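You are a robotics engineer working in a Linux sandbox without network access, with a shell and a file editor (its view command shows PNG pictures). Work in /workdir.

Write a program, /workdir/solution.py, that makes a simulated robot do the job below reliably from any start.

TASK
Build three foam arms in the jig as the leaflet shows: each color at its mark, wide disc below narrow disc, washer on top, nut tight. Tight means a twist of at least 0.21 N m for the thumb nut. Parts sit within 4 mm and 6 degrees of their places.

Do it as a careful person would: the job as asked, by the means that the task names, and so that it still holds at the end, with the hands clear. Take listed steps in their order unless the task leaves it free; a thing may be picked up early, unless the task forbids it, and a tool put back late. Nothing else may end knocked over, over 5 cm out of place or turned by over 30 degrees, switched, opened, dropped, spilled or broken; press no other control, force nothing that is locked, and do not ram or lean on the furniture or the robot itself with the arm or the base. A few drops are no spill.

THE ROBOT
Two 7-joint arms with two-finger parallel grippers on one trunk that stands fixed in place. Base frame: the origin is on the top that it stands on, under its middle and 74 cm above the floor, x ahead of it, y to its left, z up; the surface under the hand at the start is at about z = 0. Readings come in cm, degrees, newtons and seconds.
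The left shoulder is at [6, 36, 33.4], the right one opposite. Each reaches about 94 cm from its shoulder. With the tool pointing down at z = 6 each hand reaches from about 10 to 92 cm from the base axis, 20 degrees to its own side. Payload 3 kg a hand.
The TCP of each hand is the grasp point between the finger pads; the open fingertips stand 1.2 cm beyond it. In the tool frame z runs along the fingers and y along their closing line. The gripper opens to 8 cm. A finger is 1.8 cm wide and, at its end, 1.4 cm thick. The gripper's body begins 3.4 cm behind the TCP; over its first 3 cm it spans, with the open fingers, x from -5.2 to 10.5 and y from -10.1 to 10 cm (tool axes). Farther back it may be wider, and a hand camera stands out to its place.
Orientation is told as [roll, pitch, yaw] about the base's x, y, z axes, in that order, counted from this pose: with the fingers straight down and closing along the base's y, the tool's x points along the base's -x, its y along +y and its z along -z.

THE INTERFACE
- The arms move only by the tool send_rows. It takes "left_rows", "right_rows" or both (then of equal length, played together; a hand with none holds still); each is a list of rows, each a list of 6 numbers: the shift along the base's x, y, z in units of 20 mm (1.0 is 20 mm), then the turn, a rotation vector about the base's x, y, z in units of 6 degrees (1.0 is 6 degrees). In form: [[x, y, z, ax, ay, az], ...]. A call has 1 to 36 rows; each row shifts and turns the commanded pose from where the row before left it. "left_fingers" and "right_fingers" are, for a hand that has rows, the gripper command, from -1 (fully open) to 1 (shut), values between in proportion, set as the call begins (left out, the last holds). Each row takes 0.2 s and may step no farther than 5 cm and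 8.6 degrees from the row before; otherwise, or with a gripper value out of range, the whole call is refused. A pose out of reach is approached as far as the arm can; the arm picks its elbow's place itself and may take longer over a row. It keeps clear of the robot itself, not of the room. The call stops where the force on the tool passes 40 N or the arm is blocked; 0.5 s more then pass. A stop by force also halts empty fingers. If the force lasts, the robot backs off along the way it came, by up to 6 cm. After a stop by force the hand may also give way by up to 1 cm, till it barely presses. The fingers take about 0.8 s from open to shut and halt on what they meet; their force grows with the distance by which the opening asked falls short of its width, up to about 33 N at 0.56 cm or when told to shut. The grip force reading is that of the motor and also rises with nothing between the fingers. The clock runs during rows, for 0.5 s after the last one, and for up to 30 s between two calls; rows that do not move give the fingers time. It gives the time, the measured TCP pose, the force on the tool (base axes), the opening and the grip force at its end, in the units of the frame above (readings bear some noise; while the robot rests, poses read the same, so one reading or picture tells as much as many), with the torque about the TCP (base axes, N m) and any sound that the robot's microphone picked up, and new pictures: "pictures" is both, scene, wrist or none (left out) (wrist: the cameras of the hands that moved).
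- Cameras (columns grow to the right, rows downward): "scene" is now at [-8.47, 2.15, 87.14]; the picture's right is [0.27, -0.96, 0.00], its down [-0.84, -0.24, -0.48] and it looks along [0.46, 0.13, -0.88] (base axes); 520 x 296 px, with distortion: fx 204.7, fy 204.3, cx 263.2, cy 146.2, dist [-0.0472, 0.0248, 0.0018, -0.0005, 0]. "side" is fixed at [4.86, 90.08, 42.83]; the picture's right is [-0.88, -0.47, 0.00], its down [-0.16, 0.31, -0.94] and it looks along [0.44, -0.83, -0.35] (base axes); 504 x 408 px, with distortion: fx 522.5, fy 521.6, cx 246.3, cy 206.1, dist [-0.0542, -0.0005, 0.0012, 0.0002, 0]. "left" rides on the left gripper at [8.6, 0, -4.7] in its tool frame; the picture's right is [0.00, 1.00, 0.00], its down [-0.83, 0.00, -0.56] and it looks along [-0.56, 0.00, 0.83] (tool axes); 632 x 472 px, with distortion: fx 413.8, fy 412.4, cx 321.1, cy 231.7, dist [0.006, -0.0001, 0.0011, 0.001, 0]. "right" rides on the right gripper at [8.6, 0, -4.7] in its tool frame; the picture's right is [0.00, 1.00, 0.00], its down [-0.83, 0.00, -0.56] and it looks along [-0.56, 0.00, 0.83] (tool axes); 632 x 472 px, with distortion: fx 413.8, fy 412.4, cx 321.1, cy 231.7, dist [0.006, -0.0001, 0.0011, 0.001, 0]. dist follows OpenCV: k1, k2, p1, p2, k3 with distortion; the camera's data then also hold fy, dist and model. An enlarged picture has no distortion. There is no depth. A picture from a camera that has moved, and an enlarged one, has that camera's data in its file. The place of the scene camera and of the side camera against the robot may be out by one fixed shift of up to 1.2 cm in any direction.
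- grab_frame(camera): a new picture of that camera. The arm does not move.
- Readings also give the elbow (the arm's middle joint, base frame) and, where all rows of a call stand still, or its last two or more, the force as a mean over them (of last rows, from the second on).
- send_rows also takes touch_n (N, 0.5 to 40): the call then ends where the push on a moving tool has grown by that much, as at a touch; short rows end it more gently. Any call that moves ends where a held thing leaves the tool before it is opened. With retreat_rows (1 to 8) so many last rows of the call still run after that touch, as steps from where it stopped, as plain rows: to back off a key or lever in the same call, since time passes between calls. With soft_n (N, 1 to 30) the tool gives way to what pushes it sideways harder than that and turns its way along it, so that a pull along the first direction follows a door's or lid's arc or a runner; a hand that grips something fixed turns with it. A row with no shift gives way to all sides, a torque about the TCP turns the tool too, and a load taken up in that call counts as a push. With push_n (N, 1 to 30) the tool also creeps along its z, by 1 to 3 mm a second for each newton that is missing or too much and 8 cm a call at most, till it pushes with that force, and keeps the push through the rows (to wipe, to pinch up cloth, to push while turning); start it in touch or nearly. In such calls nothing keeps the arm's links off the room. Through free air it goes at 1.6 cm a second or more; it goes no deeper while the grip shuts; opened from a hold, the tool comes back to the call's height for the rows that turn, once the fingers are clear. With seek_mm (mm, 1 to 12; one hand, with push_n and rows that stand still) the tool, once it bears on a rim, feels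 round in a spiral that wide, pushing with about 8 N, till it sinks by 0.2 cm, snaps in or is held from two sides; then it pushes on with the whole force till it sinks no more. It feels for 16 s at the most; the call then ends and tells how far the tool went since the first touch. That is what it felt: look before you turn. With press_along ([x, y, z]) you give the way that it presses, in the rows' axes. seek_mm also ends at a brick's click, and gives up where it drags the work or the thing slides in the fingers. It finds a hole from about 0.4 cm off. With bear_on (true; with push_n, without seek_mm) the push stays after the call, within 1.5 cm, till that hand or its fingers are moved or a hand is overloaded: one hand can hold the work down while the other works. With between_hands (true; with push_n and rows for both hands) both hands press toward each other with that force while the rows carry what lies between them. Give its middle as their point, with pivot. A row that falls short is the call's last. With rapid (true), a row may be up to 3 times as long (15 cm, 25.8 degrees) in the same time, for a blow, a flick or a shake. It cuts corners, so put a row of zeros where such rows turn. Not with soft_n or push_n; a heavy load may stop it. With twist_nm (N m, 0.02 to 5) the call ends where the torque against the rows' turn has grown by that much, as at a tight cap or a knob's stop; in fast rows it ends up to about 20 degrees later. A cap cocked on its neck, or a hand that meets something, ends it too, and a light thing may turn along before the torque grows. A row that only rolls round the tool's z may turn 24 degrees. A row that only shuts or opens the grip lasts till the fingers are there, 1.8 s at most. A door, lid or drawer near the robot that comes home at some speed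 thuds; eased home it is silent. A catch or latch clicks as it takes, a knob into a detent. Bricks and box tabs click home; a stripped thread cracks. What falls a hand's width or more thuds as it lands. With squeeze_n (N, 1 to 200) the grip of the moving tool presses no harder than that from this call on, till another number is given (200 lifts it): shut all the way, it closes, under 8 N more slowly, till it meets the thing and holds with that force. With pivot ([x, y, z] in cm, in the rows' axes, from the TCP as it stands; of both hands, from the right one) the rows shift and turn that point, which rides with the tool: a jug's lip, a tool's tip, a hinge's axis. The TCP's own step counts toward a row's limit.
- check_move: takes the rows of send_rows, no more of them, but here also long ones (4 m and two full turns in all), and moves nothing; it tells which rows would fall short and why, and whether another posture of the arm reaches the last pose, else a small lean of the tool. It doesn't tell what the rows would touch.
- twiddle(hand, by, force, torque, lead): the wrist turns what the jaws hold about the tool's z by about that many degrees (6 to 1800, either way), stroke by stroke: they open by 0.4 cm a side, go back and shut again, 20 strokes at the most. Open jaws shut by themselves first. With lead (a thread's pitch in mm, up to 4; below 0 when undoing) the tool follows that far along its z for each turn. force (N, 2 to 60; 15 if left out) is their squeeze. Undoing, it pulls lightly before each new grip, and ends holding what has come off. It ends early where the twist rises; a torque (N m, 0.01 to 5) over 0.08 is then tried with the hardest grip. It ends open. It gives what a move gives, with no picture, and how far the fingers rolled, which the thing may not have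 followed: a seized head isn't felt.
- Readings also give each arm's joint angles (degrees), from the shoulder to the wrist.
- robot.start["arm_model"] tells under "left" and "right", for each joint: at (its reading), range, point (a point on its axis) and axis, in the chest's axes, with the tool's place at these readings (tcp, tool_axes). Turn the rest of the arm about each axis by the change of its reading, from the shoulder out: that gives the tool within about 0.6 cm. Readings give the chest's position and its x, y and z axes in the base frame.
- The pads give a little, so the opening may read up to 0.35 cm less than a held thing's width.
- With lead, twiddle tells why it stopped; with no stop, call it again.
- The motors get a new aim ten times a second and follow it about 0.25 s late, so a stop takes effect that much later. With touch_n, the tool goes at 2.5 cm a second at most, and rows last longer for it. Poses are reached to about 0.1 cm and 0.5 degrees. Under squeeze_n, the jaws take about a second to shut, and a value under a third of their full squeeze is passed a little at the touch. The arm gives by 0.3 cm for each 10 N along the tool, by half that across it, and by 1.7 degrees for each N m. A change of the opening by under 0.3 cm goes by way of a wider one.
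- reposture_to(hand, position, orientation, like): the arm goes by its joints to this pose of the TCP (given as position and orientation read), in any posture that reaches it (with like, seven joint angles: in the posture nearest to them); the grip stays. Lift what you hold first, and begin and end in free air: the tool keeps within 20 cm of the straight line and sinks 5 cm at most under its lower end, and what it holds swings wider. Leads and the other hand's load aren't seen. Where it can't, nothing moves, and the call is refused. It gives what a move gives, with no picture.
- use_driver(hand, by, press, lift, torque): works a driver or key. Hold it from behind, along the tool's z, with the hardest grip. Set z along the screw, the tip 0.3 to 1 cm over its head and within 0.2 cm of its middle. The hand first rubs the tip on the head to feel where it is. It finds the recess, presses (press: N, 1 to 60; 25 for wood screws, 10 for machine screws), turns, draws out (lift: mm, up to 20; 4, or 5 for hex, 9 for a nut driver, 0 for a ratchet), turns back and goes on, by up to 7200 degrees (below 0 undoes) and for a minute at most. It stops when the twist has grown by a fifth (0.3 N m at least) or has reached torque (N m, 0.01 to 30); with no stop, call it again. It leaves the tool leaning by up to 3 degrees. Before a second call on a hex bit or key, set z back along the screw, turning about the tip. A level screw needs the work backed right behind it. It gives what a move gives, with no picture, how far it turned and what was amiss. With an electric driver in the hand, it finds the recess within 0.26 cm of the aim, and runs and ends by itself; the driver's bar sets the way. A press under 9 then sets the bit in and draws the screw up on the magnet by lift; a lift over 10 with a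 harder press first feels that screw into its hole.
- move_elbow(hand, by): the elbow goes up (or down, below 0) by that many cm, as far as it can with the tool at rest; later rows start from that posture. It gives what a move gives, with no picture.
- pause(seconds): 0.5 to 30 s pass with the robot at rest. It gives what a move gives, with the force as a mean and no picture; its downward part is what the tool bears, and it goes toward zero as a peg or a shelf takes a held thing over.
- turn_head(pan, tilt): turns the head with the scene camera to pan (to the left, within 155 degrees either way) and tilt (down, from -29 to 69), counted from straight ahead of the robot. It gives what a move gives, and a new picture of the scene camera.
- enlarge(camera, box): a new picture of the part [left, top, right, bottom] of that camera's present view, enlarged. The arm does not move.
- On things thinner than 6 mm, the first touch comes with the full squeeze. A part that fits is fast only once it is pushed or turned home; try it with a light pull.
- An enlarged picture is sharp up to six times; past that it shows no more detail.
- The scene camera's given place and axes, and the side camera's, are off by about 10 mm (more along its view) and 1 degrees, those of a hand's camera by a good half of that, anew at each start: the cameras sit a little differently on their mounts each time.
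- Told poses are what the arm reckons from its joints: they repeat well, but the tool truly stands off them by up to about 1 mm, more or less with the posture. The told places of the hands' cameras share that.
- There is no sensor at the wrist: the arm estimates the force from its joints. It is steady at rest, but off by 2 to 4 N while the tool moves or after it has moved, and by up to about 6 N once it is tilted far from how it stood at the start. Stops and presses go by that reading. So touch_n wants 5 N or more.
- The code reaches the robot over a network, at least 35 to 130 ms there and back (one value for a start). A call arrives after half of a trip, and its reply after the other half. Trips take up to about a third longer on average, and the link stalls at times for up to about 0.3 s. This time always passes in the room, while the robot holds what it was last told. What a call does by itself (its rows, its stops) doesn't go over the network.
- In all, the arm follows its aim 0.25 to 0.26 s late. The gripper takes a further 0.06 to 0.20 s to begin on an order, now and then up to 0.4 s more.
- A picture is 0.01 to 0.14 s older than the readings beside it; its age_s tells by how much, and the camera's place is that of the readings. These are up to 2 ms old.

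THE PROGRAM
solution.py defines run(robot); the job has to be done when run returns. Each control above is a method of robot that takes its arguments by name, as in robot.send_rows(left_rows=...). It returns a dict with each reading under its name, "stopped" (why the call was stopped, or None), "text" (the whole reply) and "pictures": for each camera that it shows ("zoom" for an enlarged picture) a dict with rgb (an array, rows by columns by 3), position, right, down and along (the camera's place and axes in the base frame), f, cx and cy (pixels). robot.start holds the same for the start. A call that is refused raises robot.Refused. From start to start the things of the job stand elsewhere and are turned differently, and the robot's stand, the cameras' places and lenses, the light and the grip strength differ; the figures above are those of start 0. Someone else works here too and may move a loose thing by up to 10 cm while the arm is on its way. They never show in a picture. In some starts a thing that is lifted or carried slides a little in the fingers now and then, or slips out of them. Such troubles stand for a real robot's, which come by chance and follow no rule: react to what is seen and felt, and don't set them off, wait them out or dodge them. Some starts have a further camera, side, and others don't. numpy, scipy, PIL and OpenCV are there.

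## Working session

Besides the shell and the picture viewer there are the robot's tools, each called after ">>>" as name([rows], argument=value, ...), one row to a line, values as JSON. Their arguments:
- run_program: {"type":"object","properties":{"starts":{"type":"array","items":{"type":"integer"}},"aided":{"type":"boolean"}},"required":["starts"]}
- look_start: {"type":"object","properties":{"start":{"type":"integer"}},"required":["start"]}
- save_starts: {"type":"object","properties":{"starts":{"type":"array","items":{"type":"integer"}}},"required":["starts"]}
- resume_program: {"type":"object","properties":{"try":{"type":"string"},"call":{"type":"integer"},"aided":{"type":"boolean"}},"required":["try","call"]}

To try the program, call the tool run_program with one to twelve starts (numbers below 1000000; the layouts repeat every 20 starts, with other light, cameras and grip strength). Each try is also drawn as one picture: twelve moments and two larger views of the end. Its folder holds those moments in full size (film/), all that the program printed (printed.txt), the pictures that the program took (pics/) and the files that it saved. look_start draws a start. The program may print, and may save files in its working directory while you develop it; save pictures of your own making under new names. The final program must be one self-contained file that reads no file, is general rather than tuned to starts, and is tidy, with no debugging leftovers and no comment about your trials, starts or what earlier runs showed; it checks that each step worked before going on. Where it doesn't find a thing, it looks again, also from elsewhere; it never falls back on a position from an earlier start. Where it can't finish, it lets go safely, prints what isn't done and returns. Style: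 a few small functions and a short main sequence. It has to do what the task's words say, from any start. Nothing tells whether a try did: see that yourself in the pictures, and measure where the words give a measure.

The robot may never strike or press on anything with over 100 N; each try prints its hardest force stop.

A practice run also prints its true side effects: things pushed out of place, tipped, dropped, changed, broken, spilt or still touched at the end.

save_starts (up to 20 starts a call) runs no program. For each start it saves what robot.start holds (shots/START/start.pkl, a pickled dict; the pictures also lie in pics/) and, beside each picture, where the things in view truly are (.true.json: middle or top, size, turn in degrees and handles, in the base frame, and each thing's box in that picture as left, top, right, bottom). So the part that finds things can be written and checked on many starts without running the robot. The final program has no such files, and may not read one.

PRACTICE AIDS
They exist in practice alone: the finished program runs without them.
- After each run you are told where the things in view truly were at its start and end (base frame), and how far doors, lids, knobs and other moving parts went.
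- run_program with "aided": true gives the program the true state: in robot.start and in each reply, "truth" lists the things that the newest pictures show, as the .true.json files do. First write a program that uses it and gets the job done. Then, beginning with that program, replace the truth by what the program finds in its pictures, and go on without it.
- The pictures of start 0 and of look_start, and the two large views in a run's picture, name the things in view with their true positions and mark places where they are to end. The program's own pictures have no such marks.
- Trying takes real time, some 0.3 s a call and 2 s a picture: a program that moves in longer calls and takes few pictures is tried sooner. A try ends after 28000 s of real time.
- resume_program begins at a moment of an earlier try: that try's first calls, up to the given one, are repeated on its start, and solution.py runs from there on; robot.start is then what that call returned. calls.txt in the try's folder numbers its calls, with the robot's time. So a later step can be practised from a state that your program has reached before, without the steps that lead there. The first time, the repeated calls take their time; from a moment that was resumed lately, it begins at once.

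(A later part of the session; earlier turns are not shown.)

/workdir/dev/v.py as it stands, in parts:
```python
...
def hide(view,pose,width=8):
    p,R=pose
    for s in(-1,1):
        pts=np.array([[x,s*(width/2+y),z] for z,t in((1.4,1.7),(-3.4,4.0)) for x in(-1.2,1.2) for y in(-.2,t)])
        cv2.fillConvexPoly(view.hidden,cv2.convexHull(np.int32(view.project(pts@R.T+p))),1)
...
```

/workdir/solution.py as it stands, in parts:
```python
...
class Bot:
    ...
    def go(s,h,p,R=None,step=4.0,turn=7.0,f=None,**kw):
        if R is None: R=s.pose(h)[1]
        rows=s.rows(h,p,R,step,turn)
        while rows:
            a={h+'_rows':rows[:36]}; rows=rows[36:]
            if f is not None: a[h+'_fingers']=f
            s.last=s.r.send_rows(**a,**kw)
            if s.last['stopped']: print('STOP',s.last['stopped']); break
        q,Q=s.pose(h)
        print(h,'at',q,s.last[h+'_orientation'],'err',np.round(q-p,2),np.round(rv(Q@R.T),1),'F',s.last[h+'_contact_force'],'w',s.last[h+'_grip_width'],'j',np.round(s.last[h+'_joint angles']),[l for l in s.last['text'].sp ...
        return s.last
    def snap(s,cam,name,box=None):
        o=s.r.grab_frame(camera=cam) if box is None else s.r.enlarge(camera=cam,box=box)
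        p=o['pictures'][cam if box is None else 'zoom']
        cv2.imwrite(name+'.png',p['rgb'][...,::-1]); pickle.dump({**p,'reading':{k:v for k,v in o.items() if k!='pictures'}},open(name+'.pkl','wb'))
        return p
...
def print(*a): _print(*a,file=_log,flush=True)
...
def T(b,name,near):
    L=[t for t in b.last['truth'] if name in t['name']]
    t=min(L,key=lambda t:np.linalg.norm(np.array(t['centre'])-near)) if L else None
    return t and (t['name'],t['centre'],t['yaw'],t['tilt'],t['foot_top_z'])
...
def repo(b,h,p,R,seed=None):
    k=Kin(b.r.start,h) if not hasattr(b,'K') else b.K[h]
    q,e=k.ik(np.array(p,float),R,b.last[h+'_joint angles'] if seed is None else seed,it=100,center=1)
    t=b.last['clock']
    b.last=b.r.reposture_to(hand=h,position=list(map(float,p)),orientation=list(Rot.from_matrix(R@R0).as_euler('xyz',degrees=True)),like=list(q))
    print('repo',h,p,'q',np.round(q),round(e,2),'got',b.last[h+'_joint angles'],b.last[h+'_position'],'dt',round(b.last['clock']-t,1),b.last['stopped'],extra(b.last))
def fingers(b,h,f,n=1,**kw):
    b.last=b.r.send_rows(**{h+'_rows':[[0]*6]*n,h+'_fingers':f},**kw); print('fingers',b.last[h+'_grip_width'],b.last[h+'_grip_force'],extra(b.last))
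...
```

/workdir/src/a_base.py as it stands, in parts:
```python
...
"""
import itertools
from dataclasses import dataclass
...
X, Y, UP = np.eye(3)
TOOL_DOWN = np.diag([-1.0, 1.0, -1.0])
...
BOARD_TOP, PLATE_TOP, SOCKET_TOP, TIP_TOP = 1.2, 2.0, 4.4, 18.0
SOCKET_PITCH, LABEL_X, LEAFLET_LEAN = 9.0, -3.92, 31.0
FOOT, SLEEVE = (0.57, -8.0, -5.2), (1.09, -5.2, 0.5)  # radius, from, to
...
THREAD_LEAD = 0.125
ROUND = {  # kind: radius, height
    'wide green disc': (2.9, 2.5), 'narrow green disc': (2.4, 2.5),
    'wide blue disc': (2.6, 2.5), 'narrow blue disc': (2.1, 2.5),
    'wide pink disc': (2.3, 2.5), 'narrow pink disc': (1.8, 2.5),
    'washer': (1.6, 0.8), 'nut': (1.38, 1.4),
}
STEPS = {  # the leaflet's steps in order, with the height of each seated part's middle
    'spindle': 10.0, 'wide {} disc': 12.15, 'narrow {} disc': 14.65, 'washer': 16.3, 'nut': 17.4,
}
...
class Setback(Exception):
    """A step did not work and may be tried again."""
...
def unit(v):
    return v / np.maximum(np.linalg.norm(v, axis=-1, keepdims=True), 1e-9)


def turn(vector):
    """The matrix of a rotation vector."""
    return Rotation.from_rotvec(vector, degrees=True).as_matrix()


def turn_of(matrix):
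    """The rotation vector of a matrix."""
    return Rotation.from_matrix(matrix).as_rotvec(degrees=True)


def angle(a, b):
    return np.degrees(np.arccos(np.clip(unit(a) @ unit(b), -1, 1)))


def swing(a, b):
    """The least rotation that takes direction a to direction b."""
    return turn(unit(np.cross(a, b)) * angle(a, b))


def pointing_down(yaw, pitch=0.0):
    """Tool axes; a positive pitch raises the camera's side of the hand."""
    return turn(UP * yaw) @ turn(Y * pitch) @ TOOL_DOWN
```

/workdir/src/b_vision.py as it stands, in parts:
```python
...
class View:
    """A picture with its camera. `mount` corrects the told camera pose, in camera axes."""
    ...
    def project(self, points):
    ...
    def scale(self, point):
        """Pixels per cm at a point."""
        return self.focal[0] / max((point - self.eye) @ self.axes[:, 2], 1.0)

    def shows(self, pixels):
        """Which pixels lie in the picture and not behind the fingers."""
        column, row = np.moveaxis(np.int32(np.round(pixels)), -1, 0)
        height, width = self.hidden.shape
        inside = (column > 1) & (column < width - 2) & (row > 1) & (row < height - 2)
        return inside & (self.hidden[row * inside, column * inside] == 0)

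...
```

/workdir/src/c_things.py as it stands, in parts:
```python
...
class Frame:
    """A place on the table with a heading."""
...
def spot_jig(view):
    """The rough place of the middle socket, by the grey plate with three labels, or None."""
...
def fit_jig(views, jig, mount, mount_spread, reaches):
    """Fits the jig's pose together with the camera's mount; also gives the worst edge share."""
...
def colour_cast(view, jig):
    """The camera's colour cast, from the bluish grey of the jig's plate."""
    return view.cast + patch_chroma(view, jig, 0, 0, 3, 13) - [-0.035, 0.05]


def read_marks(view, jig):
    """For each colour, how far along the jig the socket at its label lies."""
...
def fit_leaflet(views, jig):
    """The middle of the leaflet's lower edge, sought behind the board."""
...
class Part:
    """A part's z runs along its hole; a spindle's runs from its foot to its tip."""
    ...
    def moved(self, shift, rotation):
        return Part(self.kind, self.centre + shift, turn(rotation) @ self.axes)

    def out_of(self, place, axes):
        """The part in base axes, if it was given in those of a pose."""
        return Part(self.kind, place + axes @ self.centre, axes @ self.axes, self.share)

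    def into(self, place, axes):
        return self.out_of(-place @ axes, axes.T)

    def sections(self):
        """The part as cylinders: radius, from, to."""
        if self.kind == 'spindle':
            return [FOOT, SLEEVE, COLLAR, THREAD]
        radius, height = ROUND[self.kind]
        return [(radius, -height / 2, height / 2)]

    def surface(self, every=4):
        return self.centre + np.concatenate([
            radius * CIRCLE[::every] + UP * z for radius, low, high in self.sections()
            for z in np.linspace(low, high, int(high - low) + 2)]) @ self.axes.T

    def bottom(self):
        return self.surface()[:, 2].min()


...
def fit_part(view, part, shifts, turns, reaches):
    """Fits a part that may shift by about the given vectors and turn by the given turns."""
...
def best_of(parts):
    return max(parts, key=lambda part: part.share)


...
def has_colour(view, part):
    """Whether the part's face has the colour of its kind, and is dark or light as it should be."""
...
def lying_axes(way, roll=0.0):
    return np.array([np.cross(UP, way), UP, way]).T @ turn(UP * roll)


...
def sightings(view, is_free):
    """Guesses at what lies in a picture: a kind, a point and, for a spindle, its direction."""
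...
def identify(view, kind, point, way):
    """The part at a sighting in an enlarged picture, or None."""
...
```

```bash
cd /workdir; cat > src/d_arm.py <<'E'

# ---------------------------------------------------------------- the arms' shape and reach

PARKED = np.array([0.0, -30, 0, 85, 0, 125, 0])
LINKS = np.array([  # spheres: joint, distance along its axis, distance along joint 6's, radius
    (2, 0, 0, 7.3), (3, -6.5, 0, 6.8), (3, 6.5, 0, 6.8), (4, -28, 0, 7), (4, -19, 0, 6.5),
    (4, -10, 6, 5.5), (4, 0, 8, 6), (4, 0, 0, 6.3), (6, -13, 0, 6.3), (6, -7, 0, 6), (6, -2.5, 0, 5.5)])
PALM = np.array(  # spheres in tool axes: x, y, z, radius
    [(x, y, -4.9, 1.8) for x in (-1.7, 0, 1.7) for y in np.linspace(-8.7, 8.7, 11)]
    + [(0, y, -7.6, 3.6) for y in np.linspace(-7, 7, 5)]
    + [(-3.7, y, -4.9, 1.8) for y in (-1.5, 0, 1.5)]
    + [(8.3, y, -5.7, 2.7) for y in (-1, 1)] + [(5, 0, -7, 2.6), (10, 0, -8, 3)])
FINGER = np.array([(x, y, z, r) for x in (-0.6, 0.6) for y, z, r in
                   ((0.3, 0.9, 0.3), (1.15, 0.9, 0.3), (0.75, 0.2, 0.7))]
                  + [(0, 1.1, -1, 1.15), (0, 1.6, -2.5, 1.6)])


def hand_spheres(opening):
    finger = FINGER + [0, opening / 2, 0, 0]
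    return np.concatenate([PALM, finger, finger * [1, -1, 1, 1]])


def carried(spheres, places, axes):
    """The centres of spheres given in tool axes, for many tool poses."""
    return places[:, None] + spheres[:, :3] @ axes.transpose(0, 2, 1)


def rotation_vectors(matrices):
    sine = (matrices[:, [2, 0, 1], [1, 2, 0]] - matrices[:, [1, 2, 0], [2, 0, 1]]) / 2
    cosine = (np.trace(matrices, axis1=1, axis2=2) - 1) / 2
    return unit(sine) * np.arctan2(np.linalg.norm(sine, axis=1), cosine)[:, None]


def pose_in(readings, name):
    axes = Rotation.from_euler('xyz', readings[name + '_orientation'], degrees=True).as_matrix()
    return np.array(readings[name + '_position'], float), axes @ TOOL_DOWN


class Arm:
    """One arm's kinematics, and what is known of its hand camera."""

    def __init__(self, start, name):
        model, chest = start['arm_model'][name], np.array(start['chest position'])
        self.name = name
        self.rest, (self.low, self.high) = np.array(model['at']), np.array(model['range']).T
        self.points, self.hinges = np.array(model['point']) + chest, unit(np.array(model['axis']))
        self.tcp, self.tool = np.array(model['tcp']) + chest, np.array(model['tool_axes']).T
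        place, axes = pose_in(start, name)
        camera = start['pictures'][name]
        self.lens, self.sight = (camera['position'] - place) @ axes, np.array(camera['along']) @ axes
        self.mount, self.cast, self.jig = np.zeros(6), np.zeros(2), None

    def chain(self, joints):
        """For many postures: the tool's place and axes, and each joint's point and axis."""
        axes, shift = np.tile(np.eye(3), (len(joints), 1, 1)), np.zeros((len(joints), 3))
        points, hinges = [], []
        for point, hinge, bend in zip(self.points, self.hinges, np.radians(joints - self.rest).T):
            points.append(axes @ point + shift)
            hinges.append(axes @ hinge)
            cross, bend = np.cross(np.eye(3), hinge), bend[:, None, None]
            axes = axes @ (np.eye(3) + np.sin(bend) * cross + (1 - np.cos(bend)) * (cross @ cross))
            shift = points[-1] - axes @ point
        return axes @ self.tcp + shift, axes @ self.tool, np.stack(points, 1), np.stack(hinges, 1)

    def solve(self, places, axes, joints, rounds, ease=0.0):
        """Postures for many poses, and which were reached; `ease` draws joints off their limits."""
        for left in range(rounds, 0, -1):
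            tcp, tool, points, hinges = self.chain(joints)
            miss = np.c_[places - tcp, 20 * rotation_vectors(axes @ tool.transpose(0, 2, 1))]
            effect = np.concatenate([np.cross(hinges, tcp[:, None] - points), 20 * hinges], 2)
            wish = np.clip(joints, self.low + 25, self.high - 25) - joints * [1, 1, 1.3, 1, 1, 1, 1]
            wish = np.radians(wish) * ease * (left > 6)
            rest = miss[:, :, None] - effect.transpose(0, 2, 1) @ wish[:, :, None]
            gram = effect.transpose(0, 2, 1) @ effect + 2 * np.eye(6)
            step = wish + (effect @ np.linalg.solve(gram, rest))[:, :, 0]
            step *= 0.4 / np.maximum(abs(step).max(1, keepdims=True), 0.4)
            joints = np.clip(joints + np.degrees(step), self.low + 2, self.high - 2)
        return joints, np.linalg.norm(miss, axis=1) < 0.05

    def seeds(self, places, wrists):
        """Elbow-up postures that face the places, with various wrists."""
        away = places - self.points[0]
        joints = np.tile([0.0, 10, 0, 125, 0, 55, 0], (len(places), 1))
        joints[:, 0] = np.degrees(np.arctan2(away[:, 1], away[:, 0]))
        joints[:, [4, 6]] = wrists
        return joints

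    def links(self, joints):
        _, _, points, hinges = self.chain(joints)
        joint = LINKS[:, 0].astype(int)
        return points[:, joint] + hinges[:, joint] * LINKS[:, 1:2] + hinges[:, 5:6] * LINKS[:, 2:3]

    def strain(self, joints):
        """A cost for postures near a limit or with a twisted elbow."""
        margin = np.minimum(joints - self.low, self.high - joints)
        return np.maximum(14 - margin, 0).sum(1) / 6 + abs(joints[:, 2]) / 40


# ---------------------------------------------------------------- room to move

def box(frame, middle, half):
    return frame.point(*middle), frame.axes, np.array(half, float), False


def post(middle, radius, half_height, axes=np.eye(3)):
    return np.array(middle, float), axes, np.array([radius, 99, half_height]), True


def solids_of(part):
    return [post(part.centre + part.axis * (low + high) / 2, radius, (high - low) / 2, part.axes)
            for radius, low, high in part.sections()]


def floors(jig):
    """The table, the board and the jig's plate."""
    return [box(jig, (0, 0, -50), (500, 500, 50)), box(jig, (-1, 0, 0), (17, 35, BOARD_TOP)),
            box(jig, (-1, 0, 0), (4.5, 13.5, PLATE_TOP))]


def fixtures(jig, leaflet):
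    """The sockets, the leaflet, and the walls ahead and to the right with room to spare."""
    panel = leaflet.point(0, 0, 0.5) + leaflet.axes @ LEAFLET_AXES @ [6, 0, 14.7]
    return [box(jig, (0, y, 0), (1.45, 1.45, SOCKET_TOP)) for y in SOCKETS] + [
        (panel, leaflet.axes @ LEAFLET_AXES, np.array([6.2, 21.3, 15.8]), False),
        box(leaflet, (14, 0, 0), (6, 21.3, 13)),
        box(jig, (88, 0, 0), (50, 500, 500)), box(jig, (0, -116, 0), (500, 50, 500))]


def cradle(spindle):
    """The two bars of the rack under a spindle that lies in it."""
    frame = Frame(spindle.centre * [1, 1, 0], np.degrees(np.arctan2(spindle.axis[1], spindle.axis[0])))
    return [box(frame, (station, 0, 0), (0.9, 3.3, 4.0)) for station in (-6.7, 4.5)]


def gaps(solids, centres, radii):
    """For each set of spheres, its least distance from the solids."""
    least = np.full(len(centres), 50.0)
    for middle, axes, half, is_round in solids:
        local = abs((centres - middle) @ axes)
        if is_round:
            local[..., 0] = np.hypot(local[..., 0], local[..., 1])
        over = local - half
        distance = np.linalg.norm(np.maximum(over, 0), axis=-1) + np.minimum(over.max(-1), 0)
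        least = np.minimum(least, (distance - radii).min(-1))
    return least

E
cat > src/e_cell.py <<'E'

# ---------------------------------------------------------------- the robot and what it knows

STILL = [0.0] * 6
HOVER = 24.0


class Cell:
    """The robot, with one arm at work and the other parked, and the things around it."""

    def __init__(self, robot):
        self.robot, self.now = robot, robot.start
        self.arms = [Arm(robot.start, name) for name in ('right', 'left')]
        self.arm = self.arms[0]
        self.jig = Frame(np.array([36.0, 15, 0]), 0.0)  # until seen: the walls as near as may be
        self.leaflet, self.rack, self.marks = None, [], {}
        self.loose, self.stacks, self.held = [], {colour: [] for colour in COLOURS}, None
        self.random = np.random.default_rng(0)

    def reading(self, name):
        return self.now[f'{self.arm.name}_{name}']

    def pose(self):
        return pose_in(self.now, self.arm.name)

    def joints(self):
        return np.array(self.reading('joint angles'), float)

    def call(self, control, **arguments):
        try:
            self.now = getattr(self.robot, control)(**arguments)
        except self.robot.Refused as refusal:
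            raise Setback(f'{control} was refused: {refusal}') from None
        if self.held and self.reading('grip_width') < width_of(self.held.kind) - 0.8:
            kind, self.held = self.held.kind, None
            raise Setback(f'the {kind} slipped out of the fingers')

    def rows(self, rows, opening=None, **options):
        if opening is not None:
            options[self.arm.name + '_fingers'] = 1 - min(opening, 8) / 4
        options[self.arm.name + '_rows'] = [[float(value) for value in row] for row in rows]
        self.call('send_rows', **options)

    def move(self, place, axes, step=4.8, **options):
        """Goes straight to a pose, and tells whether it got there."""
        here, now = self.pose()
        shift, rotation = place - here, turn_of(axes @ now.T)
        count = min(int(max(np.linalg.norm(shift) / step, np.linalg.norm(rotation) / 8)) + 1, 36)
        self.rows([np.r_[shift / 2, rotation / 6] / count] * count, **options)
        here, now = self.pose()
        return np.linalg.norm(place - here) < 0.3 and np.linalg.norm(turn_of(axes @ now.T)) < 2

    def go(self, place, axes, **options):
        if not self.move(place, axes, **options):
            raise Setback(f'the hand was held up: {self.now["stopped"]}')

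    def grip(self, opening, squeeze=200):
        self.rows([STILL], opening, squeeze_n=squeeze)

    def look(self):
        """A picture of the hand camera; unless a part is held, the fingers are masked."""
        picture = self.robot.grab_frame(camera=self.arm.name)['pictures'][self.arm.name]
        return self.view_of(picture)

    def enlarge(self, view, point, radius):
        """An enlarged picture of what lies within a radius of a point in the present view."""
        size = np.array(view.hidden.shape[::-1])
        half = np.clip(radius * view.scale(point) / size[1], 1 / 10, 1 / 2) * size
        middle = np.clip(view.project(point), half, size - half)
        area = [int(round(edge)) for edge in (*(middle - half), *(middle + half))]
        return self.view_of(self.robot.enlarge(camera=self.arm.name, box=area)['pictures']['zoom'])

    def view_of(self, picture):
        view, (place, axes) = View(picture, self.arm.mount, self.arm.cast), self.pose()
        finger = np.array([(x, self.reading('grip_width') / 2 + y, z) for x in (-1.2, 1.2)
                           for y, z in ((-0.2, 1.4), (1.7, 1.4), (-0.2, -3.4), (4, -3.4))])
        for side in () if self.held else (-1, 1):
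            view.hide(place + finger * [1, side, 1] @ axes.T)
        return view

    def seated(self, colour, step):
        """The part of a step as it should sit, where the working arm reckons the jig to be."""
        jig = self.arm.jig or self.jig
        return Part(step.format(colour), jig.point(0, self.marks[colour], STEPS[step]), jig.axes)

    def obstacles(self, arm, but=None):
        """What an arm must keep clear of, floors aside; `but` is a loose part or a stack's colour."""
        leaflets = [self.leaflet] if self.leaflet else [
            Frame(self.jig.point(17, y, 0), self.jig.yaw) for y in (-25, 5)]
        parts = [part for part in self.loose if part is not but] + [
            self.seated(colour, step) for colour in COLOURS if colour != but for step in self.stacks[colour]]
        other, = (each for each in self.arms if each is not arm)
        links, tcp = other.links(PARKED[None])[0], other.chain(PARKED[None])[0][0]
        return ([solid for leaflet in leaflets for solid in fixtures(self.jig, leaflet)] + self.rack
                + [solid for part in parts for solid in solids_of(part)]
                + [post(each.points[0] * [1, 1, 0], 10.3, 42) for each in self.arms]
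                + [post((0, 0, 0), 5, 90), post(other.points[0], 8, 30), post(tcp + 5 * UP, 11, 7)]
                + [post(centre, radius, radius) for centre, radius in zip(links, LINKS[:, 3])])


def width_of(kind):
    return 2 * (SLEEVE[0] if kind == 'spindle' else ROUND[kind][0])


# ---------------------------------------------------------------- choosing and making a way

@dataclass(eq=False)
class Route:
    """Tool axes and places: the arm travels to the first stop and goes on by straight moves."""
    cost: float
    axes: np.ndarray
    stops: list
    joints: np.ndarray = None
    arm: Arm = None


WRISTS = [(roll, spin) for roll in (0, -110, 110) for spin in (-150, -45, 60)]


def hand_gaps(solids, routes, spheres):
    """For each route, the hand's least distance from the solids along it."""
    stops = np.array([route.stops for route in routes])
    stops = np.concatenate([stops] + [stops[:, 1:] + share * (stops[:, :-1] - stops[:, 1:])
                                      for share in (0.2, 0.5)], 1)
    axes = np.repeat([route.axes for route in routes], stops.shape[1], 0)
    centres = carried(spheres, stops.reshape(-1, 3), axes)
    return gaps(solids, centres, spheres[:, 3]).reshape(len(routes), -1).min(1)


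def best_posture(cell, arm, routes, costs, solids, wrist):
    """The cheapest of the routes that an arm can follow, with its posture at the first stop."""
    wrists = np.array(WRISTS if wrist is None else [(0, wrist)])
    which = np.repeat(np.arange(len(routes)), len(wrists))
    axes, costs = np.array([route.axes for route in routes])[which], costs[which]
    stops = np.array([route.stops for route in routes])[which].transpose(1, 0, 2)
    joints = arm.seeds(stops[-1], np.tile(wrists, (len(routes), 1)))
    joints, _ = arm.solve(stops[-1], axes, joints, 35, ease=0.3)
    worst = np.zeros(len(which))
    for places in stops[::-1]:
        joints, reached = arm.solve(places, axes, joints, 7)
        gap = np.where(reached, gaps(solids, arm.links(joints), LINKS[:, 3]), -1)
        worst = np.maximum(worst, np.where(gap > 0, arm.strain(joints) + np.maximum(3 - gap, 0), np.inf))
    costs = costs + worst + (abs(joints - cell.joints()).max(1) / 150 if arm is cell.arm else 3)
    if wrist is not None:
        costs += np.where(joints[:, 6] < wrist + 20, abs(joints[:, 6] - wrist) / 15, np.inf)
    best = costs.argmin()
    route = routes[which[best]]
    return Route(costs[best], route.axes, route.stops, joints[best], arm)


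def choose(cell, routes, opening, arms, but=None, wrist=None):
    """The cheapest route that one of the arms can follow without touching anything, or None."""
    routes = sorted(routes, key=lambda route: route.cost)
    best, spheres = Route(np.inf, None, None), hand_spheres(opening)
    touchable = floors(cell.jig) + [solid for step in cell.stacks.get(but, [])
                                    for solid in solids_of(cell.seated(but, step))]
    for first in range(0, len(routes), 48):
        if routes[first].cost + 1 > best.cost:
            break
        batch = routes[first:first + 48]
        batch = list(itertools.compress(batch, hand_gaps(touchable, batch, spheres) > 0.1))
        for arm in arms if batch else ():
            solids = cell.obstacles(arm, but)
            gap = hand_gaps(solids, batch, spheres)
            costs = np.array([route.cost for route in batch]) + 3 * np.maximum(1.0 - gap, 0)
            clear = gap > 0.1
            if clear.any():
                found = best_posture(cell, arm, list(itertools.compress(batch, clear)), costs[clear],
                                     solids + floors(cell.jig), wrist)
                best = min(best, found, key=lambda route: route.cost)
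    return best if best.arm else None


def swing_gap(cell, solids, start, goal):
    """The least clearance as the joints go straight between two postures, less what is needed."""
    spheres = hand_spheres(8)
    if cell.held:
        load = cell.held.surface(16)
        spheres = np.r_[spheres, np.c_[load, np.full(len(load), 0.6)]]
    joints = np.linspace(start, goal, int(abs(goal - start).max() / 5) + 5)
    places, axes = cell.arm.chain(joints)[:2]
    gap = np.minimum(gaps(solids, carried(spheres, places, axes), spheres[:, 3]),
                     gaps(solids, cell.arm.links(joints), LINKS[:, 3]))
    stray = np.linalg.norm(places - np.linspace(places[0], places[-1], len(places)), axis=1).max()
    sag = min(places[0, 2], places[-1, 2]) - places[:, 2].min()
    return min(gap.min() - min(2.5, gap[0] - 0.2, gap[-1] - 0.2), 16 - stray, 3.5 - sag)


def way_to(cell, goal):
    """Postures that lead to a goal, by way of raised ones where the straight way is not clear."""
    arm, start = cell.arm, cell.joints()
    solids = cell.obstacles(arm) + floors(cell.jig)
    if swing_gap(cell, solids, start, goal) >= 0:
        return [goal]
    between = np.repeat(np.linspace(start, goal, 5), 2, 0)
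    places, axes = arm.chain(between)[:2]
    places[:, 2] = np.maximum(places[:, 2], 26) + [6, 16] * 5
    raised = arm.solve(places, axes, between, 12)[0]
    spheres, (places, axes) = hand_spheres(8), arm.chain(raised)[:2]
    free = np.minimum(gaps(solids, carried(spheres, places, axes), spheres[:, 3]),
                      gaps(solids, arm.links(raised), LINKS[:, 3])) > 3
    nodes = [start, goal, *raised[free]]

    @functools.cache
    def clear(a, b):
        return swing_gap(cell, solids, nodes[a], nodes[b]) >= 0

    ways = [(0, *stops, 1) for count in (1, 2, 3) for stops in itertools.permutations(range(2, len(nodes)), count)]
    ways.sort(key=lambda way: sum(abs(nodes[a] - nodes[b]).max() + 30 for a, b in zip(way, way[1:])))
    for way in ways:
        if all(map(clear, way, way[1:])):
            return [nodes[index] for index in way[1:]]
    raise Setback('no clear way was found')


def travel(cell, arm, goal):
    """Takes an arm to a posture, after parking the other one."""
    if arm is not cell.arm:
        travel(cell, cell.arm, PARKED)
        cell.arm = arm
    if abs(goal - cell.joints()).max() < 1:
        return
    for joints in way_to(cell, goal):
        (place,), (axes,) = arm.chain(joints[None])[:2]
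        orientation = Rotation.from_matrix(axes @ TOOL_DOWN).as_euler('xyz', degrees=True)
        cell.call('reposture_to', hand=arm.name, position=place.tolist(),
                  orientation=orientation.tolist(), like=joints.tolist())
        if np.linalg.norm(cell.pose()[0] - place) > 1.5:
            raise Setback(f'the arm was held up: {cell.now["stopped"]}')


def rise(cell):
    """Lifts the hand straight up, clear of the parts."""
    place, axes = cell.pose()
    if place[2] < HOVER - 1:
        cell.move(np.r_[place[:2], HOVER], axes)

E
cat > src/f_task.py <<'E'

# ---------------------------------------------------------------- looking around

def look_from(cell, point, distance, slant, headings, arms):
    """Aims a hand camera at a point from the first heading that will do, and takes a picture."""
    routes = []
    for rank, heading in enumerate(headings):
        axes = pointing_down(cell.jig.yaw + heading, angle(cell.arm.sight, UP) - slant)
        routes.append(Route(0.7 * rank, axes, [point - axes @ (cell.arm.lens + distance * cell.arm.sight)]))
    route = choose(cell, routes, 8, arms)
    if route is None:
        raise Setback('no arm can look there')
    travel(cell, route.arm, route.joints)
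    if cell.reading('grip_width') < 7.8:
        cell.grip(8)
    return cell.look()


def find_jig(cell, arm):
    for x, y in ((37, 5), (37, -12), (37, 22), (47, 5), (30, 5)):
        view = look_from(cell, np.array([x, y, PLATE_TOP]), 41, 6, (0, 20, -20), [arm])
        jig = spot_jig(view)
        if jig:
            return view, jig
    raise Setback('the jig was not found')


def calibrate(cell, arm):
    """Finds how a hand camera sits on its mount and where the jig is, from several sides."""
    view, jig = find_jig(cell, arm)
    cell.jig, arm.mount, _ = fit_jig([view], jig, np.zeros(6), 0.2, (1.2, 0.8, 0.5, 0.3, 0.15))
    arm.cast = view.cast = colour_cast(view, cell.jig)
    marks, views = read_marks(view, cell.jig), [view]
    for heading, slant in ((75, 34), (0, 20), (-75, 34)):
        views.append(look_from(cell, cell.jig.point(-1, 0, SOCKET_TOP), 22, slant,
                               (heading, heading * 0.8 + 5), [arm]))
    reaches = (1, 1, 0.7, 0.7, 0.4, 0.4, 0.2, 0.2, 0.1, 0.1, 0.05)
    jig, mount, share = fit_jig(views, cell.jig, np.zeros(6), 0.6, reaches)
    if share < 0.45 or len(marks) < len(COLOURS):
        raise Setback('the jig was not made out clearly')
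    cell.jig, cell.marks, arm.jig, arm.mount = jig, marks, jig, mount


def overview(cell, x, y, headings=(0, 15, -15, 30, -30), distance=41):
    return look_from(cell, cell.jig.point(x, y, PLATE_TOP), distance, 6, headings, cell.arms)


def covers(view, part, point):
    """Whether a part lies on, or right beside, the line of sight through a point."""
    way = unit(point - view.eye)
    return np.linalg.norm(np.cross(part.surface() - view.eye, way), axis=1).min() < 0.6 + width_of(part.kind) / 2


def take_stock(cell, view):
    """Brings the list of loose parts up to date for all that a picture shows."""
    def is_free(points):
        on_jig, on_leaflet = ((points - frame.origin) @ frame.axes for frame in (cell.jig, cell.leaflet))
        return ~((on_leaflet[..., 0] > -0.5) & (abs(on_leaflet[..., 1]) < 21.5)
                 | (abs(on_jig[..., 0]) < 2.2) & (abs(on_jig[..., 1]) < 11.5))

    built = [cell.seated(colour, step) for colour in COLOURS for step in cell.stacks[colour]]
    labels = [cell.jig.point(LABEL_X, y + shift, PLATE_TOP) for y in SOCKETS for shift in (-2, 0, 2)]
    found = []
    for kind, point, way in sightings(view, is_free):
        if any(covers(view, part, point) for part in found + built):
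            continue
        if 'disc' in kind and np.linalg.norm(labels - point, axis=1).min() < 1.2:
            continue
        part = identify(cell.enlarge(view, point, 11 if kind == 'spindle' else 4.5), kind, point, way)
        if part and view.shows(view.project(part.surface())).mean() > 0.9:
            found.append(part)
    unseen = [part for part in cell.loose if not view.shows(view.project(part.surface())).all()
              and all(np.linalg.norm(part.centre - new.centre) > 2 for new in found)]
    cell.loose = unseen + found


def survey(cell):
    """Looks over the whole board: the leaflet, the loose parts and the spindles' rack."""
    views = []
    for y in (27, 0, -27):
        views.append(overview(cell, 0, y))
        cell.leaflet = fit_leaflet(views, cell.jig)
        take_stock(cell, views[-1])
    cell.rack = [bar for part in cell.loose if part.kind == 'spindle' and part.centre[2] > 3.1
                 for bar in cradle(part)]


def find(cell, kind, near):
    """The loose parts of a kind; if none is known, seeks them ever farther from a point."""
    sweep = [(0, y) for y in (-27, 0, 27)]
    wider = [(x, y) for x in (-10, 9) for y in (-42, -14, 14, 42)]
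    for spots, headings in ((sweep, (0, 15, -15, 30, -30)), (wider, (0, 45, -45, 90, -90)),
                            (sweep + wider, (70, -70, 120, -120, 180))):
        for x, y in sorted(spots, key=lambda spot: np.linalg.norm(cell.jig.point(*spot, 0) - near)):
            if any(part.kind == kind for part in cell.loose):
                return [part for part in cell.loose if part.kind == kind]
            try:
                take_stock(cell, overview(cell, x, y, headings))
            except Setback as setback:
                print(f'Looking elsewhere: {setback}.')
    raise Setback(f'no {kind} was found')


# ---------------------------------------------------------------- picking up

def approach(cost, axes, place):
    """The route to a grasp: from above, and over the last stretch along the fingers."""
    near = place - 6 * axes[:, 2]
    return Route(cost, axes, [np.r_[near[:2], HOVER], near, place])


def spindle_grasps(part):
    """Across the sleeve, with the camera over the thread."""
    level = np.array([part.axis, np.cross(-UP, part.axis), -UP]).T
    level[:, 1] = unit(level[:, 1])
    level[:, 2] = np.cross(level[:, 0], level[:, 1])
    for roll, lean, depth in itertools.product(range(-30, 31, 6), (-10, -20), (0.4, 0.7)):
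        axes = level @ turn(X * roll) @ turn(Y * lean)
        cost = abs(roll) / 8 + abs(lean) / 10 + 2 * depth
        yield approach(cost, axes, part.centre - 0.7 * part.axis - depth * axes[:, 2])


def round_grasps(part):
    """Across the rim, as nearly along the part's axis as there is room for."""
    ideal = {'washer': 1.0, 'nut': 0.75}.get(part.kind, 0.7)
    upright = part.axis * np.copysign(1, part.axis[2])
    frame = turn(UP * np.degrees(np.arctan2(upright[1], upright[0]))) @ turn(Y * part.tilt)
    for yaw, lean in itertools.product(range(0, 360, 15), range(-80, 81, 10)):
        axes = frame @ pointing_down(yaw, lean)
        slant = angle(axes[:, 2], -UP)
        if slant > 55 or abs(axes[2, 1]) > 0.2:
            continue
        for depth, aside in itertools.product({ideal, ideal + 0.15, 1.15}, (0, -0.4, 0.4)):
            cost = abs(lean) / 10 + slant / 25 + 6 * (depth - ideal) + 2 * abs(aside)
            yield approach(cost, axes, part.centre - axes @ [aside, 0, depth])


def refit(view, part):
    """A loose part measured anew from close by."""
    if part.kind == 'spindle':
        return fit_part(view, part, 0.3 * np.eye(3), part.axes.T * 2, NEAR_SEARCH)
    if part.tilt < 1:
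        return fit_part(view, part, LEVEL_SHIFTS / 2, [], (0.5,) + NEAR_SEARCH)
    return fit_part(view, part, 0.25 * np.eye(3), part.axes.T[:2] * 5, (0.5,) + NEAR_SEARCH)


def opening_for(kind):
    return min(width_of(kind) + 1.6, 8)


def pick(cell, kind):
    """Grasps a part of a kind and lifts it."""
    opening, choices = opening_for(kind), []
    for part in find(cell, kind, cell.pose()[0]):
        grasps = list((spindle_grasps if kind == 'spindle' else round_grasps)(part))
        for route in grasps:
            route.cost += cell.random.uniform(0, 0.5)
        choices.append((choose(cell, grasps, opening, cell.arms, but=part), part))
    choices = [(route, part) for route, part in choices if route]
    if not choices:
        cell.loose = [part for part in cell.loose if part.kind != kind]
        raise Setback(f'there is no room to grasp a {kind}')
    route, part = min(choices, key=lambda choice: choice[0].cost - 3 * choice[1].share)
    travel(cell, route.arm, route.joints)
    cell.loose.remove(part)
    cell.go(route.stops[1], route.axes, opening=8)
    view = cell.look()
    seen = refit(view, part)
    if seen.share < 0.5 or np.linalg.norm(seen.centre - part.centre) > 0.9 or not has_colour(view, seen):
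        raise Setback(f'the {kind} is no longer where it was')
    change = swing(part.axis, seen.axis)
    place, axes = seen.centre + change @ (route.stops[2] - part.centre), change @ route.axes
    cell.go(place - 4 * axes[:, 2], axes, opening=opening)
    cell.go(place, axes, step=1, touch_n=12)
    cell.grip(0)
    if abs(cell.reading('grip_width') - width_of(kind) + 0.1) > 0.3:
        cell.grip(opening)
        raise Setback(f'the fingers did not close on the {kind}')
    cell.held = seen.into(*cell.pose())
    cell.held.centre[1] = 0
    if kind != 'spindle' and cell.held.axis[2] > 0:
        cell.held = cell.held.moved(0, cell.held.axes[:, 0] * 180)
    cell.move(cell.pose()[0] + 3 * UP, axes, step=1.5)
    rise(cell)
    measure_held(cell, cell.look())


def measure_held(cell, view):
    """Updates how the part lies in the fingers; it can slide and pivot between the pads."""
    place, axes = cell.pose()
    part, (x, y, z) = cell.held.out_of(place, axes), axes.T

    def fitted(guess, freedom):
        return fit_part(view, guess, [freedom * 0.15 * x, 0.05 * y, freedom * 0.15 * z],
                        [freedom * 2 * y, 0.5 * x, 0.5 * z], NEAR_SEARCH[2 - freedom:])

    best = fitted(part, 1)
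    if best.share < 0.8:
        slid = best_of([fitted(part.moved(-drop * UP, pivot * y), 2)
                        for drop in (0, 0.4, 0.8) for pivot in (-30, -15, 0, 15, 30)])
        best = slid if slid.share > best.share + 0.12 else best
    if best.share > 0.45:
        cell.held = best.into(place, axes)


# ---------------------------------------------------------------- putting in place

def holding_at(cell, centre, axes):
    """The tool pose that brings the held part to a pose."""
    tool = axes @ cell.held.axes.T
    return centre - tool @ cell.held.centre, tool


def let_go(cell):
    opening, cell.held = opening_for(cell.held.kind), None
    cell.grip(opening)


def lay_down(cell):
    """Puts the held part on a free spot of the board, as flat as the hand allows."""
    kind, routes = cell.held.kind, []
    spots = np.array([cell.jig.point(x, y, 4) for x in range(-14, 15, 2) for y in range(-31, 32, 2)])
    room = gaps(cell.obstacles(cell.arm) + floors(cell.jig)[2:], spots[:, None], np.zeros(1))
    room = np.minimum(room, gaps(floors(cell.jig)[2:], spots[:, None] * [1, 1, 0.4], np.zeros(1)))
    merit = np.minimum(room, 9) - 0.03 * np.linalg.norm(spots - cell.pose()[0], axis=1)
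    level = lying_axes(X) if kind == 'spindle' else np.eye(3)
    for spot, yaw, lean in itertools.product(np.argsort(-merit)[:6], range(0, 360, 30), (0, 15, 30, 42)):
        tool = pointing_down(yaw, -10 if kind == 'spindle' else 0)
        axis = tool @ cell.held.axis
        flat = unit(axis * [1, 1, 0]) if kind == 'spindle' else UP
        tool = turn(unit(np.cross(axis, flat)) * max(angle(axis, flat) - lean, 0)) @ tool
        part = cell.held.out_of(spots[spot], tool)
        for spare in (0.15, 0.5, 1.0):
            place = spots[spot] + (spots[spot] - part.centre) * [1, 1, 0] + UP * (BOARD_TOP + spare - part.bottom())
            routes.append(Route(lean / 8 + 2 * spare - merit[spot], tool, [np.r_[place[:2], HOVER], place]))
    route = choose(cell, routes, opening_for(kind), [cell.arm])
    if route is None:
        raise Setback(f'there is no room to put the {kind} down')
    travel(cell, cell.arm, route.joints)
    cell.go(route.stops[1] + 2 * UP, route.axes)
    cell.move(route.stops[1], route.axes, step=0.5, touch_n=8)
    let_go(cell)
    rise(cell)


def press(cell, force, rows=6, **options):
    cell.rows([STILL] * rows, push_n=force, press_along=[0, 0, -1], **options)


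def held_height(cell):
    return cell.held.out_of(*cell.pose()).centre[2]


def line_up(cell, centre, axes):
    """Brings the held part to a pose exactly."""
    for _ in range(2):
        cell.go(*holding_at(cell, centre, axes))


def plug_in(cell, colour):
    """Stands the held spindle in its socket."""
    seat, routes = cell.seated(colour, 'spindle'), []
    for yaw in range(0, 360, 90):
        place, axes = holding_at(cell, seat.centre, turn(UP * yaw) @ seat.axes)
        stops = [place + UP * (HOVER + 5 - place[2]), place, place - 13 * axes[:, 2] + 2 * UP]
        routes.append(Route(0, axes, stops))
    route = choose(cell, routes, 4, [cell.arm])
    if route is None:
        lay_down(cell)
        raise Setback('the spindle cannot be stood up with this grasp')
    upright = route.axes @ cell.held.axes
    travel(cell, cell.arm, route.joints)
    mouth = seat.centre + UP * (SOCKET_TOP - PLATE_TOP)
    cell.go(*holding_at(cell, mouth + 2.5 * UP, upright))
    measure_held(cell, cell.look())
    line_up(cell, mouth + 0.3 * UP, upright)
    sought = False
    for _ in range(6):
        before = held_height(cell)
        press(cell, 14)
        if before - held_height(cell) < 0.1:
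            if held_height(cell) < mouth[2] - 0.7 or sought:
                break
            press(cell, 12, 3, seek_mm=5)
            sought = True
        if held_height(cell) < seat.centre[2] + 0.12:
            break
    if held_height(cell) > seat.centre[2] + 0.35:
        raise Setback('the spindle did not go home')
    let_go(cell)
    place, axes = cell.pose()
    cell.go(place - 5 * axes[:, 2] + 0.3 * UP, axes)
    cell.go(route.stops[2], axes, opening=8)


def sight_stack(cell, view, colour, step):
    """The part of a step as seen on its spindle, taken to be at its proper height."""
    part = cell.seated(colour, step)
    if cell.held:
        view.hide(cell.held.out_of(*cell.pose()).surface())
    return fit_part(view, part, LEVEL_SHIFTS / 2, [], NEAR_SEARCH)


def tip_of(cell, view, colour):
    """Where the spindle's tip is, from the top part of its stack and the socket under it."""
    step = cell.stacks[colour][-1]
    top, seat = sight_stack(cell, view, colour, step), cell.seated(colour, step)
    lean = (top.centre - seat.centre) * (top.share > 0.45)
    return np.r_[(seat.centre + lean * (1.3 if 'wide' in step or step == 'spindle' else 1))[:2], TIP_TOP]


def hover_over(cell, colour, step):
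    """Takes the held part over its spindle; gives its axes there and the height to release it at."""
    seat, routes = cell.seated(colour, step), []
    half = ROUND[seat.kind][1] / 2
    lowest = TIP_TOP + 0.1 if step == 'nut' else seat.centre[2] + 0.15
    for yaw, height in itertools.product(range(0, 360, 15), np.arange(lowest, TIP_TOP + half - 0.5, 0.4)):
        place, axes = holding_at(cell, np.r_[seat.centre[:2], height], turn(UP * yaw))
        routes.append(Route(height - lowest, axes, [np.r_[place[:2], HOVER], place]))
    route = choose(cell, routes, opening_for(seat.kind), [cell.arm], colour, WOUND if step == 'nut' else None)
    if route is None:
        lay_down(cell)
        raise Setback(f'the {seat.kind} cannot be put on with this grasp')
    travel(cell, cell.arm, route.joints)
    goal = cell.held.out_of(route.stops[1], route.axes)
    return goal.axes, goal.centre[2]


def slide_on(cell, colour, step):
    """Puts the held disc, washer or nut over the tip and lowers it; gives where the tip is."""
    axes, height = hover_over(cell, colour, step)
    planned, view = cell.held, cell.look()
    measure_held(cell, view)
    check_grasp(cell)
    tip, half = tip_of(cell, view, colour), ROUND[planned.kind][1] / 2
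    if 'wide' in step:
        height += planned.centre[2] - cell.held.centre[2]
    line_up(cell, tip + UP * (half + 0.35), axes)
    for last_try in (False, True):
        if step == 'nut':
            press(cell, 5, 5)
        else:
            cell.move(*holding_at(cell, np.r_[tip[:2], height], axes), step=0.4, touch_n=7)
        if held_height(cell) < (TIP_TOP + half - 0.35 if step == 'nut' else height + 0.35):
            return cell.held.out_of(*cell.pose()).centre
        if not last_try:
            press(cell, 6, 3, seek_mm=3)
            tip = cell.held.out_of(*cell.pose()).centre
    raise Setback(f'the {planned.kind} did not go onto the spindle')


def check_grasp(cell):
    """Puts a part down again that lies too far askew in the fingers to be put on."""
    held = cell.held
    askew, aside = angle(held.axis, -UP), abs(held.centre[0])
    if (askew > 5 or aside > 0.25 or held.centre[2] > 1.3) if held.kind == 'nut' else askew > 32:
        lay_down(cell)
        raise Setback(f'the {held.kind} lay askew in the fingers')


WOUND, STROKE_ROWS, ROW_ROLL, TIGHT = -185, 12, 23.9, 0.33


def roll(cell, sign, **options):
    cell.rows([np.r_[0, 0, 0, cell.pose()[1][:, 2] * sign * ROW_ROLL / 6]] * STROKE_ROWS, **options)


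def tighten(cell, centre):
    """Runs the nut down with a light grip that slips at the seat, then twists it tight."""
    axes = cell.pose()[1]
    axes = swing(axes[:, 2], -UP) @ axes
    place, lowest = centre + 0.8 * UP, STEPS['nut'] + 0.85
    roll(cell, 1, squeeze_n=10, push_n=4)
    for stroke in range(7):
        cell.held = None
        cell.grip(opening_for('nut'))
        roll(cell, -1 if stroke < 6 else -0.5)
        place[2] = max(place[2] - THREAD_LEAD * STROKE_ROWS * ROW_ROLL / 360, lowest)
        cell.go(place, axes if stroke < 6 else swing(cell.pose()[1][:, 2], -UP) @ cell.pose()[1])
        cell.grip(0, squeeze=10)
        if abs(cell.reading('grip_width') - width_of('nut')) > 0.3:
            raise Setback('the nut is not on the spindle')
        if stroke < 6:
            roll(cell, 1)
    cell.grip(0)
    axes = cell.pose()[1]
    for _ in range(8):
        cell.call('twiddle', hand=cell.arm.name, by=150, force=33, torque=TIGHT, lead=10 * THREAD_LEAD)
        if 'rose to the torque' in cell.now['text']:
            return
        cell.go(np.r_[place[:2], lowest], swing(cell.pose()[1][:, 2], -UP) @ cell.pose()[1])
    raise Setback('the nut did not come tight')


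def sits_right(cell, view, colour, step):
    """Whether a picture shows the part of a step on its spindle at its height."""
    part, seat = sight_stack(cell, view, colour, step), cell.seated(colour, step)
    if step == 'nut':
        seat.centre[:2] = sight_stack(cell, view, colour, 'narrow {} disc').centre[:2]
    return part.share > 0.5 and np.linalg.norm(part.centre - seat.centre) < (0.3 if step == 'nut' else 0.5)


def confirm(cell, colour, step):
    """Checks a placed part from where the hand is and, in doubt, from other sides."""
    if sits_right(cell, cell.look(), colour, step):
        return
    rise(cell)
    for headings in ((0, 30, -30), (60, -60, 90, -90), (180, 150, -150)):
        view = look_from(cell, cell.seated(colour, step).centre, 22, 30, headings, [cell.arm])
        if sits_right(cell, view, colour, step):
            return
    raise Setback(f'the {step.format(colour)} does not sit on its spindle')


def put_on(cell, colour, step):
    """Brings one part to its place and checks it there."""
    if cell.held is None:
        pick(cell, step.format(colour))
    if step == 'spindle':
        plug_in(cell, colour)
    else:
        check_grasp(cell)
        centre = slide_on(cell, colour, step)
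        if step == 'nut':
            tighten(cell, centre)
        else:
            let_go(cell)
        cell.go(np.r_[cell.pose()[0][:2], HOVER], cell.pose()[1])
    confirm(cell, colour, step)
    cell.stacks[colour].append(step)
    rise(cell)


# ---------------------------------------------------------------- the job

def insist(cell, action, *arguments, tries=8):
    """Does a step, and after a setback lifts the hand and tries again."""
    for left in range(tries, 0, -1):
        try:
            return action(cell, *arguments)
        except Setback as setback:
            print(f'At {cell.now["clock"]:.0f} s: {setback}.')
            if left == 1:
                raise
        with contextlib.suppress(Setback):
            rise(cell)
            if cell.held is None:
                cell.grip(8)


def clear_hands(cell):
    """Puts down what is still held and parks the working arm."""
    if cell.held:
        lay_down(cell)
    rise(cell)
    travel(cell, cell.arm, PARKED)


def run(robot):
    cell = Cell(robot)
    try:
        insist(cell, travel, cell.arms[1], PARKED)
        for arm in cell.arms:
            insist(cell, calibrate, arm, tries=3)
        insist(cell, survey, tries=3)
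        for step in STEPS:
            for colour in sorted(COLOURS, key=cell.marks.get, reverse=True):
                insist(cell, put_on, colour, step)
    except Setback:
        print('Not done:', ', '.join(f'{step.format(colour)} of the {colour} arm' for step in STEPS
                                     for colour in COLOURS if step not in cell.stacks[colour]))
    with contextlib.suppress(Setback):
        insist(cell, clear_hands, tries=3)
E
sed -i 's/^import itertools/import contextlib\nimport functools\nimport itertools/' src/a_base.py
cat > dev/build.sh <<'E'
#!/bin/bash
# build.sh [hook files] : solution.py = src/* (+ dev hooks)
cd /workdir; cat src/[a-f]_*.py "$@" > solution.py
E
chmod +x dev/build.sh; dev/build.sh; python3 -m pyflakes solution.py 2>&1 | head; wc -l solution.py
```

```text
python3.13: No module named pyflakes
1420 solution.py
```

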